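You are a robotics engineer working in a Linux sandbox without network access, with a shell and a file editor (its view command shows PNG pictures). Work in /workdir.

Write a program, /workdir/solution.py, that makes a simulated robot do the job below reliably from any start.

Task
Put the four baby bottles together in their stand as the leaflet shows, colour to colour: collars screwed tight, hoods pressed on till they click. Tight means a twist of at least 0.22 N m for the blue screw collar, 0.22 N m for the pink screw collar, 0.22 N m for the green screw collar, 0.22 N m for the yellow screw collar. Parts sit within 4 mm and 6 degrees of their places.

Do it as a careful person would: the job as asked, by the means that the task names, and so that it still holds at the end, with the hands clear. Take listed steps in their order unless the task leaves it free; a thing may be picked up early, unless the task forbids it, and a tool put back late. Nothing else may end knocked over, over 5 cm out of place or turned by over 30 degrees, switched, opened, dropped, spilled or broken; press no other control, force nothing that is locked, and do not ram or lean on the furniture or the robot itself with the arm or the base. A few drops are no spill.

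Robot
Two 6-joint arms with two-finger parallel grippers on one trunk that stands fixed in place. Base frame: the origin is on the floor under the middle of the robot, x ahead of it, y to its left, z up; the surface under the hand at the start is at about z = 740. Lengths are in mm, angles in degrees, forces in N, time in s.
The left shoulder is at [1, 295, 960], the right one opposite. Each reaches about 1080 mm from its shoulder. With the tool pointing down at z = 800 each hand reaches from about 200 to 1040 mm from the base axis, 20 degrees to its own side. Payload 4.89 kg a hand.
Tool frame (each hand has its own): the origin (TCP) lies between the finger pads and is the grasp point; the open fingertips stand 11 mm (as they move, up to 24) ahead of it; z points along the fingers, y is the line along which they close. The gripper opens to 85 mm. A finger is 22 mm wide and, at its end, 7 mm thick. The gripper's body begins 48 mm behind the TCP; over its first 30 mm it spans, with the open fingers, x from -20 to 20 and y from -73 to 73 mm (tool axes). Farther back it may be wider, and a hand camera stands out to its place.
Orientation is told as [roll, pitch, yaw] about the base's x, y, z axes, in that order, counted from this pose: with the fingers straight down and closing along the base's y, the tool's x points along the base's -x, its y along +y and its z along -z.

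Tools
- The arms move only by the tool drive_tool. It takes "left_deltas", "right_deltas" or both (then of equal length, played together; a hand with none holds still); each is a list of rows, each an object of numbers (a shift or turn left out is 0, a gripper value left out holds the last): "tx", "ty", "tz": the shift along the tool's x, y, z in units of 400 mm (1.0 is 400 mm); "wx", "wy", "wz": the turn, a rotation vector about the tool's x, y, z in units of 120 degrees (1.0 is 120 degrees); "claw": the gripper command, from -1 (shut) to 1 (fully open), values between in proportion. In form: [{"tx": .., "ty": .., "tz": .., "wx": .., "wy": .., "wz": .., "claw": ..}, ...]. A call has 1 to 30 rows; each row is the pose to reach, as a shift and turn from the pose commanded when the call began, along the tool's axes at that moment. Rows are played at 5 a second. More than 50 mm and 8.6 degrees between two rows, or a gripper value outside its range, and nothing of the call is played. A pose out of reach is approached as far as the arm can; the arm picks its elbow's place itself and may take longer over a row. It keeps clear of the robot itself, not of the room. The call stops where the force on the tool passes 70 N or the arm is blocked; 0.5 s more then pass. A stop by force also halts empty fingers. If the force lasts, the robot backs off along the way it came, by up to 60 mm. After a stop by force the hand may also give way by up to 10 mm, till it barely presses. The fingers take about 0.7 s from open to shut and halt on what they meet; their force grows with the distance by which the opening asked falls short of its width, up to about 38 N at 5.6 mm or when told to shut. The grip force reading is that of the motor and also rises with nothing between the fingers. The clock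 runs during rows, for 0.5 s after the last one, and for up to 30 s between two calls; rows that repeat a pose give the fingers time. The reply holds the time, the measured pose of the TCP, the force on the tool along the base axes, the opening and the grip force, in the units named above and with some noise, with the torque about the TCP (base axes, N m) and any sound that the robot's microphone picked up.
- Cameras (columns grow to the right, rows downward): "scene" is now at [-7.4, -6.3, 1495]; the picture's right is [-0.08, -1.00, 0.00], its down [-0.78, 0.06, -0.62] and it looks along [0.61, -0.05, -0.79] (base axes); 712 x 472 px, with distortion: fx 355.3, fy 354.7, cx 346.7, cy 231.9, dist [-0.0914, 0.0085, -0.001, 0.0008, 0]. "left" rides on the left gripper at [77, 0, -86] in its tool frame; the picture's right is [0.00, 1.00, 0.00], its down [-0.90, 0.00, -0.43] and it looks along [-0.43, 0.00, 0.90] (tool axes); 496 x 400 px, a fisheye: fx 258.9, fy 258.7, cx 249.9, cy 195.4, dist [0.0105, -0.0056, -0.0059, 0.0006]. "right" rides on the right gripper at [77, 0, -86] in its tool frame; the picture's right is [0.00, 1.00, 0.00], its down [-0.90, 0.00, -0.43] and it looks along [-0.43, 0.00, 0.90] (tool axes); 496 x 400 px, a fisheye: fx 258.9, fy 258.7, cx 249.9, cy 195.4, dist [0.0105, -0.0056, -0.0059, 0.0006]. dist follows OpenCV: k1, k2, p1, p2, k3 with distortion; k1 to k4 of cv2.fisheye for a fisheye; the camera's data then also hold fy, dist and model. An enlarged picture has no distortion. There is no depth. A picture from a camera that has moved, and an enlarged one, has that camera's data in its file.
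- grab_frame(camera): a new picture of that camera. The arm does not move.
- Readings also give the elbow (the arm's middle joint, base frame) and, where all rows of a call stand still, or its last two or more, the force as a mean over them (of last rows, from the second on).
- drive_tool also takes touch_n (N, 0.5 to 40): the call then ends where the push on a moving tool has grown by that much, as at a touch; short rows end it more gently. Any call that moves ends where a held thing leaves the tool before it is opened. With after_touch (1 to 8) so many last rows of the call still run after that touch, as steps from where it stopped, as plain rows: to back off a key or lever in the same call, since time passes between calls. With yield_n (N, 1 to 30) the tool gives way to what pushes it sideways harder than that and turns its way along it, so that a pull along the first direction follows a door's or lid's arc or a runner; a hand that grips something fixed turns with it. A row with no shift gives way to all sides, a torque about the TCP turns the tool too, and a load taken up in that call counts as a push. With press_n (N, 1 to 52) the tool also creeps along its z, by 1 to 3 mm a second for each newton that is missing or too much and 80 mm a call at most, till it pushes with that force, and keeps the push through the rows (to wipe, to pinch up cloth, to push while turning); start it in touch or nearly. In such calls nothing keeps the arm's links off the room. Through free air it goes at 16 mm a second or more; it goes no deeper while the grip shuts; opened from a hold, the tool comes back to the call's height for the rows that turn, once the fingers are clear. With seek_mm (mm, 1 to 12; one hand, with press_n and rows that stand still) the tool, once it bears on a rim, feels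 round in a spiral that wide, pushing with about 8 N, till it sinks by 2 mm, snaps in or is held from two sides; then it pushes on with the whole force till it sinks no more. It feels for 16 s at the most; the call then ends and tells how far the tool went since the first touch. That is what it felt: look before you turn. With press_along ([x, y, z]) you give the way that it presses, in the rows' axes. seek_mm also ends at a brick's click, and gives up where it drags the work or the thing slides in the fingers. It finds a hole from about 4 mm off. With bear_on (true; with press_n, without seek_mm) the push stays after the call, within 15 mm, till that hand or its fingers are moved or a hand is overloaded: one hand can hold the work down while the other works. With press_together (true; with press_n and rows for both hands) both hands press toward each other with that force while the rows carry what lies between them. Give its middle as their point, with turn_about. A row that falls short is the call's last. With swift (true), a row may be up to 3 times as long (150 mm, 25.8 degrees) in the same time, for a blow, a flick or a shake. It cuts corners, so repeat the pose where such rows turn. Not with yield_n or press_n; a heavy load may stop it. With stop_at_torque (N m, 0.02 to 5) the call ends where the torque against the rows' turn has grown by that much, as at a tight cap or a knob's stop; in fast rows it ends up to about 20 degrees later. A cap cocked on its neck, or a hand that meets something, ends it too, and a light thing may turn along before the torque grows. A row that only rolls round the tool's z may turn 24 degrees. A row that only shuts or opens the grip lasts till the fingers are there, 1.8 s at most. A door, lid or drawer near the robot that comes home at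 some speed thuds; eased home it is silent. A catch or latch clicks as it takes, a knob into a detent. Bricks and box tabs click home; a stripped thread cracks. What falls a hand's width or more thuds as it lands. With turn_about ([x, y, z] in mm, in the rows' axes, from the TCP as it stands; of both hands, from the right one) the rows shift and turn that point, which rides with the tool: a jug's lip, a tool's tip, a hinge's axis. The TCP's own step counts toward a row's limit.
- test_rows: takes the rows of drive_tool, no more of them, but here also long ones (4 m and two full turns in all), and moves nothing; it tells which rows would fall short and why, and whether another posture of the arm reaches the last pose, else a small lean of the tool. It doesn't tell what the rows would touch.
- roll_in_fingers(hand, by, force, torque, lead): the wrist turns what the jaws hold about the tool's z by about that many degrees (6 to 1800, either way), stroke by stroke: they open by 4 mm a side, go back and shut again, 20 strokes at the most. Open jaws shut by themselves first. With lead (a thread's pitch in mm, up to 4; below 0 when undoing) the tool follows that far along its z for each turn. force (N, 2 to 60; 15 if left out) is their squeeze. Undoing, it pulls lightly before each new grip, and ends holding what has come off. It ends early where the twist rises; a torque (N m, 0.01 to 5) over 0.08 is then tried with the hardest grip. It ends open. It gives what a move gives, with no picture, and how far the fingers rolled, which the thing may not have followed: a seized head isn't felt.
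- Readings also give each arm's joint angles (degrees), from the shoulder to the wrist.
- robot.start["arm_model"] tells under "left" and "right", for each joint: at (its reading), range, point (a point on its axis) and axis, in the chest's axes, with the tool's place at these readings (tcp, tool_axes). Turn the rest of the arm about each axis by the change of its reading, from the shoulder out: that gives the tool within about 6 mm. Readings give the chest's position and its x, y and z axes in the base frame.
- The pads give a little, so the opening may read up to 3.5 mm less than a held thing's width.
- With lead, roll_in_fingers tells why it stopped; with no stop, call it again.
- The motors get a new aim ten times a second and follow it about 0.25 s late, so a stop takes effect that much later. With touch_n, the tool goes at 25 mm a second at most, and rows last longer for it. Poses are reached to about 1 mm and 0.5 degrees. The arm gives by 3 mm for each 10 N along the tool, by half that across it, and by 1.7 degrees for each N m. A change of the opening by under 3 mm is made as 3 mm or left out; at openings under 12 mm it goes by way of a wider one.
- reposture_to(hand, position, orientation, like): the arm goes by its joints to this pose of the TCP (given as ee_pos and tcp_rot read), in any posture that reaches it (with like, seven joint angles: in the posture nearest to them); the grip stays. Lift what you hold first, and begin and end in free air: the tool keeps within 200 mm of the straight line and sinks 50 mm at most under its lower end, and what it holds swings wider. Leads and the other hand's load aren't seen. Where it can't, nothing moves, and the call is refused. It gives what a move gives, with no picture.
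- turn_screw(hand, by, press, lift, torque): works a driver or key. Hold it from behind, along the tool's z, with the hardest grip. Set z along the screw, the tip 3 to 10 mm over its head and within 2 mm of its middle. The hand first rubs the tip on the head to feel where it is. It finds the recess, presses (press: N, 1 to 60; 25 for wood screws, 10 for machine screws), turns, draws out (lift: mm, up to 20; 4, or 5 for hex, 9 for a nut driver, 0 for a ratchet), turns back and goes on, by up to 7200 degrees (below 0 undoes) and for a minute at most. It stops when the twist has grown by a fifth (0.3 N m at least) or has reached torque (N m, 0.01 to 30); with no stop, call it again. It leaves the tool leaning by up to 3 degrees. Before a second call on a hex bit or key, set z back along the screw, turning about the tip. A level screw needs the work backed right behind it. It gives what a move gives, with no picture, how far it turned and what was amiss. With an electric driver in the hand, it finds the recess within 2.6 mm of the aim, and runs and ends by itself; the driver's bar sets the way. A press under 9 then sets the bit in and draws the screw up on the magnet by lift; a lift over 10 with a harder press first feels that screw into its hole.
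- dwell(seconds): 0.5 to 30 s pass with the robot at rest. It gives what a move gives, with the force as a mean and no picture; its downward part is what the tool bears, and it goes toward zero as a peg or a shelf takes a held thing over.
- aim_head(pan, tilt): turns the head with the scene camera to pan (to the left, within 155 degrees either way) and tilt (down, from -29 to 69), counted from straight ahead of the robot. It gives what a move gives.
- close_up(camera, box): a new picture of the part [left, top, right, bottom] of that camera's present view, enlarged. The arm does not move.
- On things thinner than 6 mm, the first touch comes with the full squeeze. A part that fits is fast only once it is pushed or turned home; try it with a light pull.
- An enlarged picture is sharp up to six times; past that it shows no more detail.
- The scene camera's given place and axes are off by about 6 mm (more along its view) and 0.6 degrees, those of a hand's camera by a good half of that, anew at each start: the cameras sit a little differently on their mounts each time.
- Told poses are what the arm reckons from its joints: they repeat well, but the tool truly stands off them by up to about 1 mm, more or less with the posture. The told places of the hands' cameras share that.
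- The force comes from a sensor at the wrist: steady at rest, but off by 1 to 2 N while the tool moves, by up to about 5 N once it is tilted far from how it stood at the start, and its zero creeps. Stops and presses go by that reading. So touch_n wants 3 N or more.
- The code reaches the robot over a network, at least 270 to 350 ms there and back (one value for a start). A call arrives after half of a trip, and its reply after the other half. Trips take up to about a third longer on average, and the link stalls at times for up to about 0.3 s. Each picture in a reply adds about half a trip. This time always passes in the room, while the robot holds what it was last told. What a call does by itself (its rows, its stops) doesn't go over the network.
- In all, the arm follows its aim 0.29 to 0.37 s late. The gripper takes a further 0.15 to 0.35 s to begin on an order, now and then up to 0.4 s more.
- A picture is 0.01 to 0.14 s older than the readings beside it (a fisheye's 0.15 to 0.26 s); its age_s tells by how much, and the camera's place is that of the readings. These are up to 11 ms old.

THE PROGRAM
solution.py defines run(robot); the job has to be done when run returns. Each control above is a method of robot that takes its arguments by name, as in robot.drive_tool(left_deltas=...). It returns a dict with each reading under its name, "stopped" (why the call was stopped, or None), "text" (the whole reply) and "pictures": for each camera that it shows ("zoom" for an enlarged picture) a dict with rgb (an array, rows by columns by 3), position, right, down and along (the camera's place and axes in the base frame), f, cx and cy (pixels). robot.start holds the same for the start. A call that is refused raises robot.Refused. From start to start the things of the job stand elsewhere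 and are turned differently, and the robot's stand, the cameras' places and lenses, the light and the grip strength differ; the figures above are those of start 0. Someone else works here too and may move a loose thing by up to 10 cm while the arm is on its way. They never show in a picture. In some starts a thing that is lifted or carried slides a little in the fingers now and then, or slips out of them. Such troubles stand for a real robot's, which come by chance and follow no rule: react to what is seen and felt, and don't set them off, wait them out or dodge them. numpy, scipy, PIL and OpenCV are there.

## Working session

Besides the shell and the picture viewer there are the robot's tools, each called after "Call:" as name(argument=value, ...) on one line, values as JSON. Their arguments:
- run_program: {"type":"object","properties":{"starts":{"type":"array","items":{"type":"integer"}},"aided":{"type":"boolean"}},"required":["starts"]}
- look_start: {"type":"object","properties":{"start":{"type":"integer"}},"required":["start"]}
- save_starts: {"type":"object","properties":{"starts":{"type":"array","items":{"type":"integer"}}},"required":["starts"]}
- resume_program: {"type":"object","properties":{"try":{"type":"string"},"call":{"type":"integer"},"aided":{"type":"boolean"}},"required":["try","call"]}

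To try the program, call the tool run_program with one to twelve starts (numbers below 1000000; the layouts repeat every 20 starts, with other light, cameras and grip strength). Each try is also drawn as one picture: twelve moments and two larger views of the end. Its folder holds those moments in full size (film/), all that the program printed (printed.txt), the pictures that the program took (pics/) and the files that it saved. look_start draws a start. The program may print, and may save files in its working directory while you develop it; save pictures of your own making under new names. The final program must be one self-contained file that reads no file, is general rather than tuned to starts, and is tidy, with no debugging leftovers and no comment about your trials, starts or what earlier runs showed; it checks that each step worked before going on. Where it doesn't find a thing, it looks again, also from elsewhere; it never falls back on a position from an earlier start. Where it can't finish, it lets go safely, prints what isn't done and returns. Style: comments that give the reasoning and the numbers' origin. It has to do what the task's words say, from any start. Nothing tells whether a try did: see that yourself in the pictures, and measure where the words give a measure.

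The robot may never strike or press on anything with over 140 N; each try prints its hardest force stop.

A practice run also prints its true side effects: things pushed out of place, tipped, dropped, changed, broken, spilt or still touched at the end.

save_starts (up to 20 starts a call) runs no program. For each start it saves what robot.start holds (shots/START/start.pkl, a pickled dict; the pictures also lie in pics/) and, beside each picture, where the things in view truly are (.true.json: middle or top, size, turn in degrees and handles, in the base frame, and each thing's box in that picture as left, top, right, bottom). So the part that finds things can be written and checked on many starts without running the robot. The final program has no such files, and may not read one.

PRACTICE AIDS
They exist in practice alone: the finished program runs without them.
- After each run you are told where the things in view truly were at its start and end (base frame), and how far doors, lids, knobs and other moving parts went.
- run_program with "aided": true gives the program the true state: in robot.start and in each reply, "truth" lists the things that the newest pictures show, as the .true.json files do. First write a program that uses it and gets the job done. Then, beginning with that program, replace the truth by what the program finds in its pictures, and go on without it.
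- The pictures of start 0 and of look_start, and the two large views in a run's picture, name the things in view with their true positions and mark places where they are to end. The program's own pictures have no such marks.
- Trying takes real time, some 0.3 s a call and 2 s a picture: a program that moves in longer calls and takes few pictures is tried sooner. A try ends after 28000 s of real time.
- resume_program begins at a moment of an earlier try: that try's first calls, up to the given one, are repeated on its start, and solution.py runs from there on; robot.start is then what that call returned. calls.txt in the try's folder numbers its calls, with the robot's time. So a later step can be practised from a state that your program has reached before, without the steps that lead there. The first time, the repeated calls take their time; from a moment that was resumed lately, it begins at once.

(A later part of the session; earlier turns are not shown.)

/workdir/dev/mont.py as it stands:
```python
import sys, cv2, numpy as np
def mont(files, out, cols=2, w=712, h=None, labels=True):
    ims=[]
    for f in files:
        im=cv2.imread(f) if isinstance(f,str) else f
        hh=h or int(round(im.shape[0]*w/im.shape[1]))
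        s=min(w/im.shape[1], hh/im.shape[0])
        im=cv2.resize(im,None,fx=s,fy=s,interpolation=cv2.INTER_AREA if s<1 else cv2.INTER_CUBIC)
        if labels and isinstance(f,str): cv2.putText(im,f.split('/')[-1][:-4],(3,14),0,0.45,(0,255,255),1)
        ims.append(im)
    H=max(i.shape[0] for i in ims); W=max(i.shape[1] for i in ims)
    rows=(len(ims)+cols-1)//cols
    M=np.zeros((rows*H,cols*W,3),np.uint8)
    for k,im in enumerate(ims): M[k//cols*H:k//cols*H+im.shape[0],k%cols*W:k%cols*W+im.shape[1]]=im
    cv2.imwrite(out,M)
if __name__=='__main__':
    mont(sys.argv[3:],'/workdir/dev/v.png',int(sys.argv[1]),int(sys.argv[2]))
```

```bash
cd /workdir
python3 - <<'E'
import pickle,sys; sys.path.insert(0,'dev')
from mont import mont
ims=[]
for s in (20,27,29):
    P=pickle.load(open(f'runs/010_start{s}/pics.pkl','rb'))
    ims+=[p['rgb'][...,::-1] for p in P if p['tag'] in('full','tile')]
mont(ims,'dev/v.png',3,600)
ims=[]
for s in (20,24,29,38):
    P=pickle.load(open(f'runs/010_start{s}/pics.pkl','rb'))
    ims+=[p['rgb'][...,::-1] for p in P if p['cam']!='scene']
mont(ims,'dev/w.png',10,190,190)
E
```

```text
(no output)
```

View /workdir/dev/v.png

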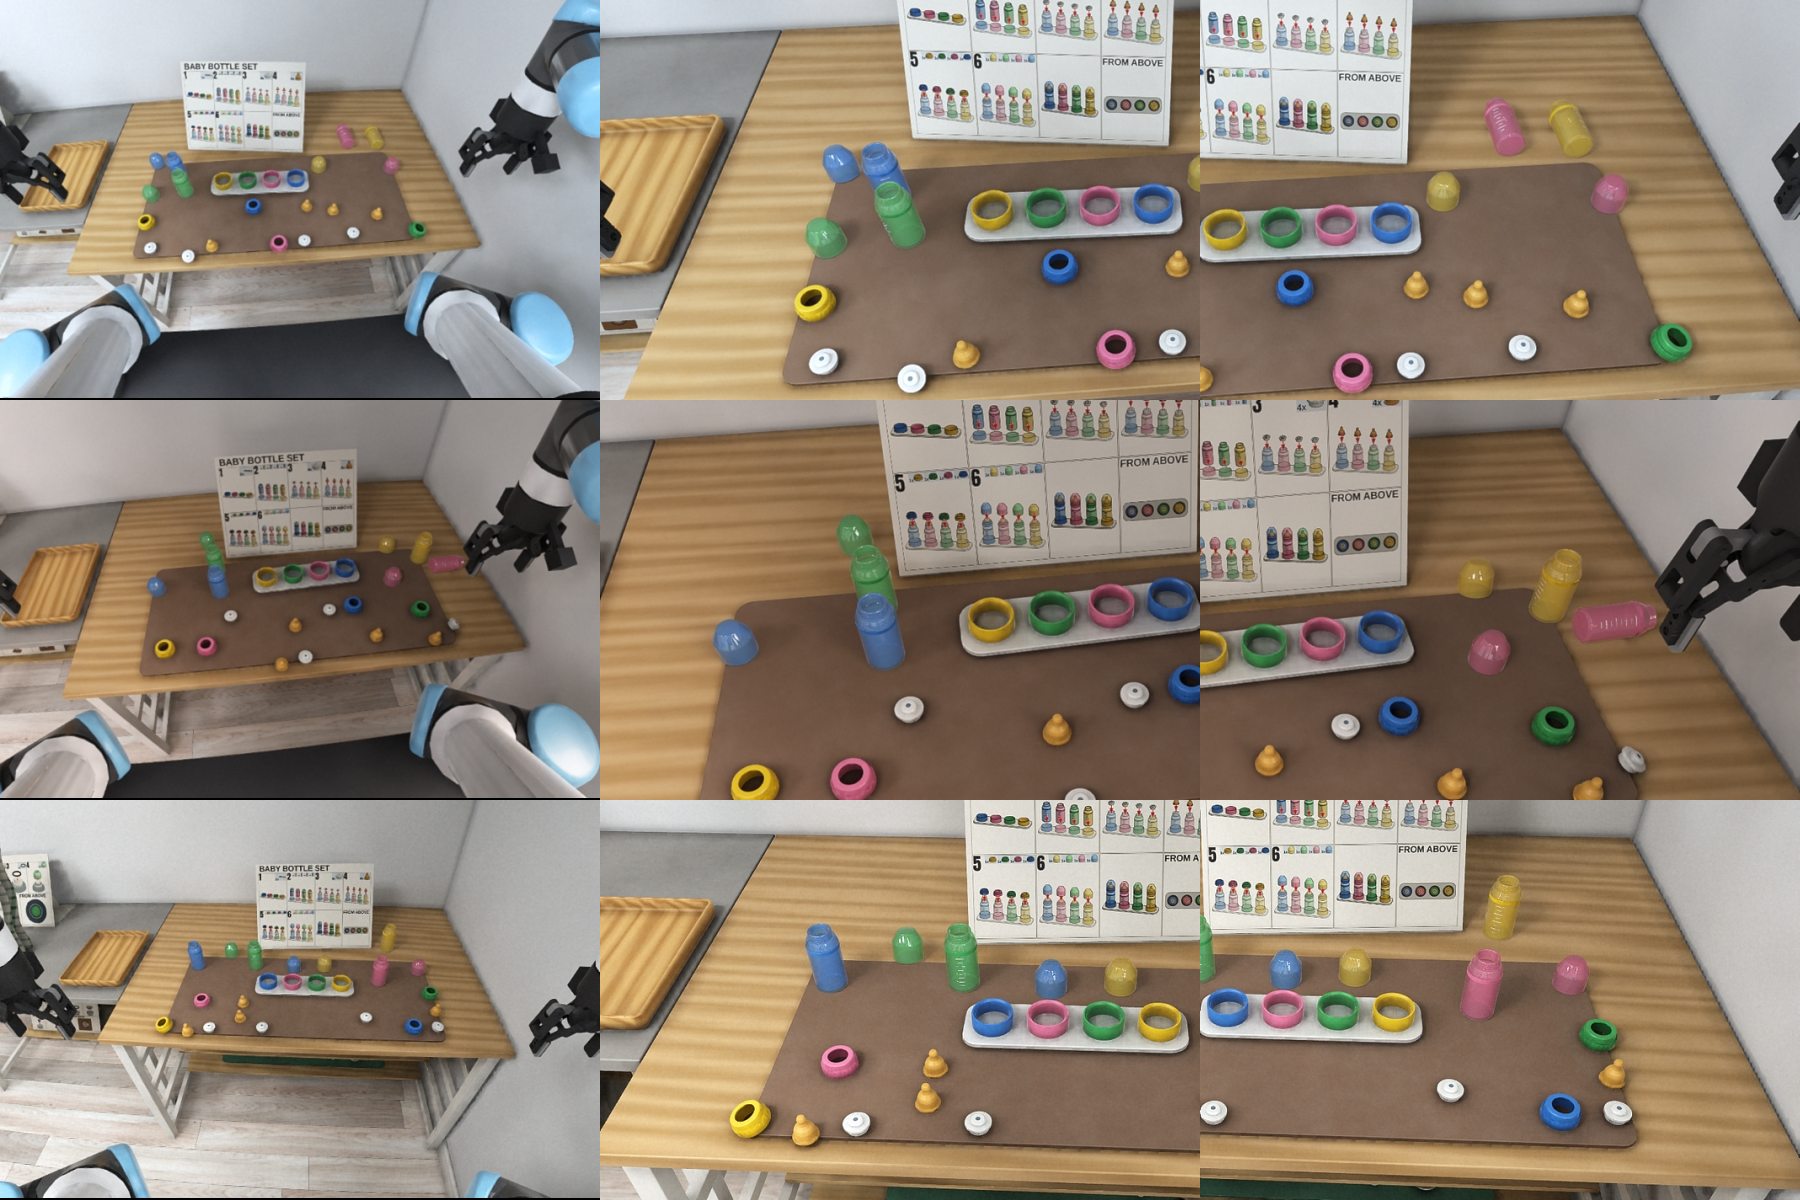

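View /workdir/dev/w.png

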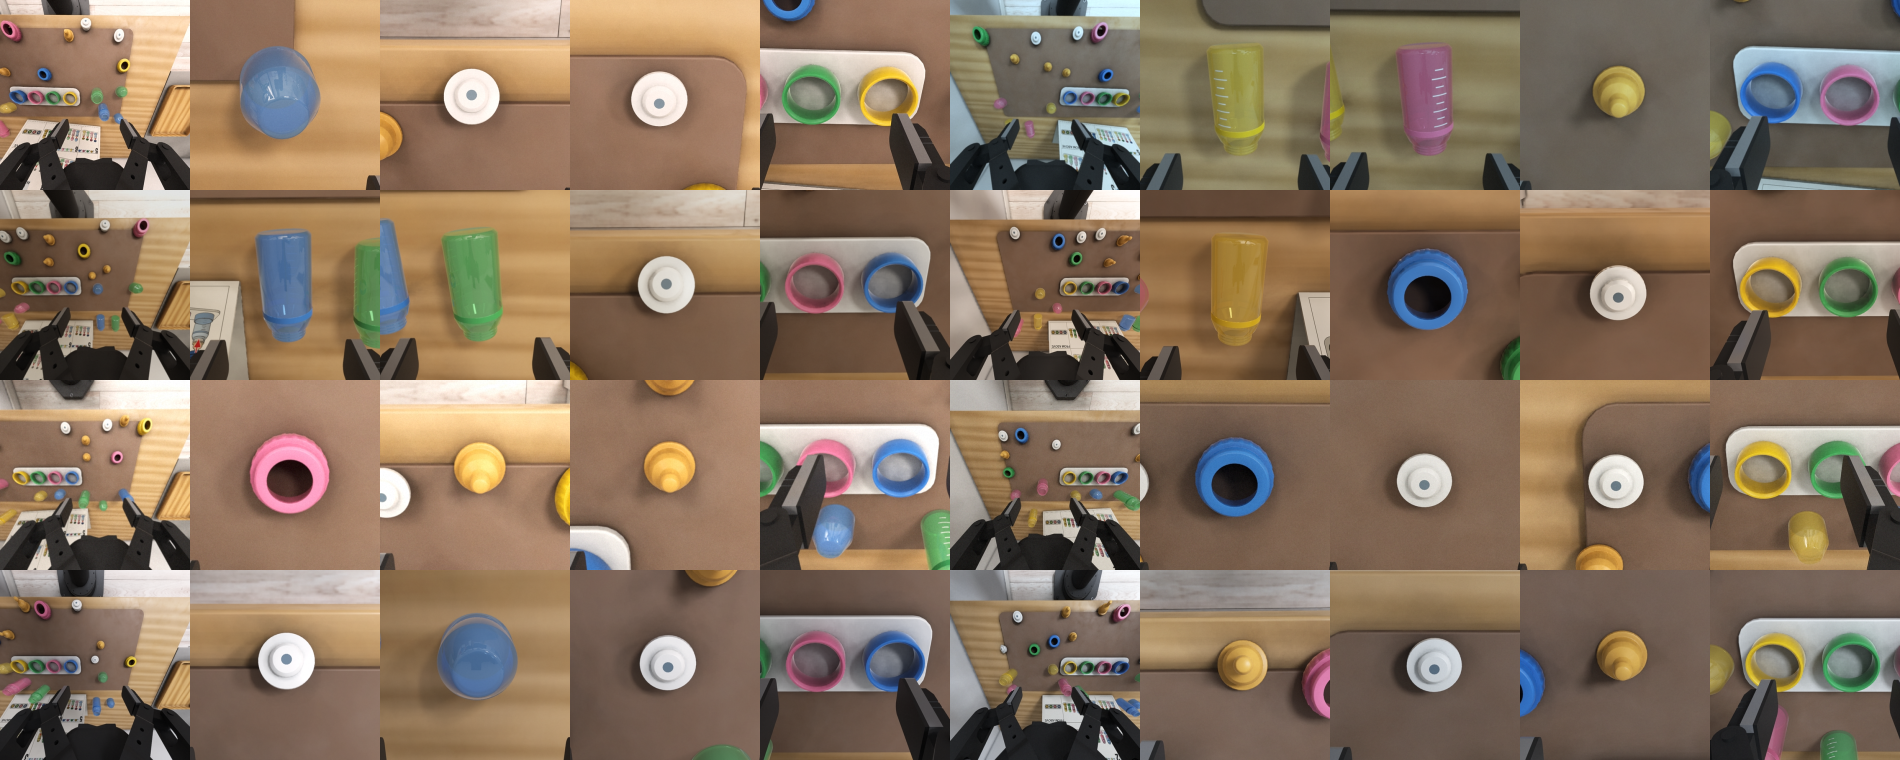

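```bash
cd /workdir; cat > dev/col.py <<'E'
import pickle,numpy as np,cv2
np.set_printoptions(precision=2,suppress=True,linewidth=200)
def proj(p,P):
    d=np.atleast_2d(P)-p['position']; z=d@p['along']
    return np.stack([p['cx']+p['f']*(d@p['right'])/z,p['cy']+p['f']*(d@p['down'])/z],-1),z
def samp(p,P,r):
    u,z=proj(p,P); u=u[0]; k=max(1,int(r*p['f']/z[0])); x,y=int(u[0]),int(u[1]); H,W=p['rgb'].shape[:2]
    if not(k<=x<W-k and k<=y<H-k): return None
    return np.median(p['rgb'][y-k:y+k+1,x-k:x+k+1].reshape(-1,3),0)
def ab(c): return np.log(c[[0,2]]/c[1])
for s in (20,22,24,27,29,38):
    P=pickle.load(open(f'runs/010_start{s}/pics.pkl','rb')); T=P[0]['truth']; st=np.array(T[0]['centre'])
    for cam in ('scene','left','right'):
        out=[]
        for p in P:
            if p['cam']!=cam or p['tag']=='full': continue
            w=samp(p,st+[30,78*(1 if cam!='right' else -1),-6],2); 
            c=p['rgb'].reshape(-1,3)[::7].astype(float)+1; l=np.log(c[:,[0,2]]/c[:,1:2])
            m=samp(p,st+[-62,78*(1 if cam!='right' else -1),-16],4)
            if w is not None and m is not None: out.append(f"{p['tag']} W{w.astype(int)} {ab(w)} M{m.astype(int)} {ab(m)-ab(w)}")
        print(s,cam,' | '.join(out))
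E
python3 dev/col.py
```

```text
20 scene tile W[143 146 141] [-0.02 -0.03] M[103  85  72] [ 0.21 -0.13] | tile W[155 160 156] [-0.03 -0.03] M[110  92  78] [ 0.21 -0.14]
20 left wide W[173 156 126] [ 0.1  -0.21] M[140 106  85] [ 0.17 -0.01] | rings W[181 169 156] [ 0.07 -0.08] M[148 113  91] [ 0.2  -0.14]
20 right wide W[107 134 167] [-0.23  0.22] M[104  98  90] [ 0.28 -0.31] | rings W[138 159 169] [-0.14  0.06] M[102  95  87] [ 0.21 -0.15]
22 scene tile W[87 71 60] [ 0.2  -0.17] M[82 64 56] [0.04 0.03]
22 left wide W[148 144 142] [ 0.03 -0.01] M[109  85  69] [ 0.22 -0.19] | rings W[197 194 192] [ 0.02 -0.01] M[139 110  92] [ 0.22 -0.17]
22 right wide W[133 141 139] [-0.06 -0.01] M[102  87  77] [ 0.22 -0.11] | rings W[130 138 137] [-0.06 -0.01] M[94 82 71] [ 0.2  -0.14]
24 scene tile W[173 160 146] [ 0.08 -0.09] M[109  81  62] [ 0.22 -0.18] | tile W[182 167 154] [ 0.09 -0.08] M[113  83  64] [ 0.22 -0.18]
24 left wide W[131 123 112] [ 0.06 -0.09] M[93 69 52] [ 0.24 -0.19] | rings W[161 152 142] [ 0.06 -0.07] M[104  78  61] [ 0.23 -0.18]
24 right wide W[143 132 104] [ 0.08 -0.24] M[110  83  64] [ 0.2  -0.02] | rings W[169 157 140] [ 0.07 -0.11] M[111  83  64] [ 0.22 -0.15]
27 scene tile W[128 118 109] [ 0.08 -0.08] M[74 56 45] [ 0.2  -0.14] | tile W[121 109 100] [ 0.1  -0.09] M[80 60 49] [ 0.18 -0.12]
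27 left wide W[157 148 136] [ 0.06 -0.08] M[104  79  61] [ 0.22 -0.17] | rings W[148 140 128] [ 0.06 -0.09] M[93 70 54] [ 0.23 -0.17]
27 right wide W[ 78  96 123] [-0.21  0.25] M[96 79 69] [ 0.4  -0.38] | rings W[111 110 110] [0.01 0.  ] M[96 78 66] [ 0.2  -0.17]
29 scene tile W[148 151 161] [-0.02  0.06] M[122  99  83] [ 0.23 -0.24] | tile W[163 173 185] [-0.06  0.07] M[130 105  89] [ 0.27 -0.23]
29 left wide W[175 169 161] [ 0.03 -0.05] M[133 103  83] [ 0.22 -0.17] | rings W[216 208 198] [ 0.04 -0.05] M[150 115  94] [ 0.23 -0.15]
29 right wide W[144 142 130] [ 0.01 -0.09] M[128 103  84] [ 0.2  -0.12] | rings W[167 164 153] [ 0.02 -0.07] M[132 106  87] [ 0.2  -0.13]
38 scene tile W[133 131 132] [0.02 0.01] M[117  94  80] [ 0.2  -0.17] | tile W[133 132 133] [0.01 0.01] M[118  95  82] [ 0.21 -0.15]
38 left wide W[142 141 144] [0.01 0.02] M[86 68 58] [ 0.23 -0.18] | rings W[168 167 170] [0.01 0.02] M[94 76 66] [ 0.21 -0.16]
38 right wide W[177 181 182] [-0.02  0.01] M[112  94  85] [ 0.2  -0.11] | rings W[193 197 201] [-0.02  0.02] M[113  94  83] [ 0.2  -0.14]
```

```bash
cd /workdir; cat > dev/col2.py <<'E'
import pickle,numpy as np,cv2
exec(open('dev/col.py').read().split('for s in')[0])
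rows=[]; hist=[]
for s in (20,22,24,27,29,38):
    P=pickle.load(open(f'runs/010_start{s}/pics.pkl','rb')); T=P[0]['truth']; st=np.array(T[0]['centre'])
    G={}
    for cam in ('scene','left','right'):
        v=[]
        for p in P:
            if p['cam']!=cam or p['tag']=='full': continue
            for dx in (-70,-110,-150):
                for dy in range(-300,300,40):
                    m=samp(p,st+[dx,dy,-16],4)
                    if m is not None and m.min()>30: v.append(ab(m))
        G[cam]=np.median(v,0)-[0.215,-0.155]
    for p in P:
        if p['tag']=='full': continue
        im=cv2.GaussianBlur(p['rgb'].astype('f4'),(0,0),1)+1
        g=G[p['cam']]; im=im/np.exp([g[0],0,g[1]]).astype('f4')
        a=np.log(im[...,0]/im[...,1]); b=np.log(im[...,2]/im[...,1]); ok=im.max(-1)>45
        if p['tag']!='wide': hist.append(np.histogram2d(b[ok],a[ok],bins=[np.linspace(-2,1,601),np.linspace(-1.5,1.2,541)])[0])
        hsv=cv2.cvtColor(im,cv2.COLOR_RGB2HSV)
        if (s,p['tag']) in [(20,'hover yellow baby bottle'),(24,'hover yellow baby bottle')] or (s in(29,38) and p['tag']=='hover teat' and len([r for r in rows])<4) or (s==27 and p['tag']=='tile' ):
            h=cv2.applyColorMap(np.clip((hsv[...,0]-20)*255/40,0,255).astype('u1'),cv2.COLORMAP_TURBO); sa=cv2.applyColorMap(np.clip((hsv[...,1]-.2)*255/.7,0,255).astype('u1'),cv2.COLORMAP_TURBO)
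            rows.append(np.vstack([cv2.resize(q,(300,300)) for q in (np.clip(im[...,::-1],0,255).astype('u1'),h,sa)]))
H=np.log1p(sum(hist)); H=cv2.applyColorMap((H/H.max()*255).astype('u1'),cv2.COLORMAP_TURBO)
for v in np.arange(-2,1.01,.5):
    cv2.putText(H,str(v),(0,int((v+2)*200)),0,.4,(255,255,255),1); cv2.putText(H,str(v),(int((v+1.5)*200),595),0,.4,(255,255,255),1)
H=cv2.resize(H,(810,900))
cv2.imwrite('dev/v.png',np.hstack(rows[:4]+[H]))
E
python3 dev/col2.py
```

```text
(no output)
```

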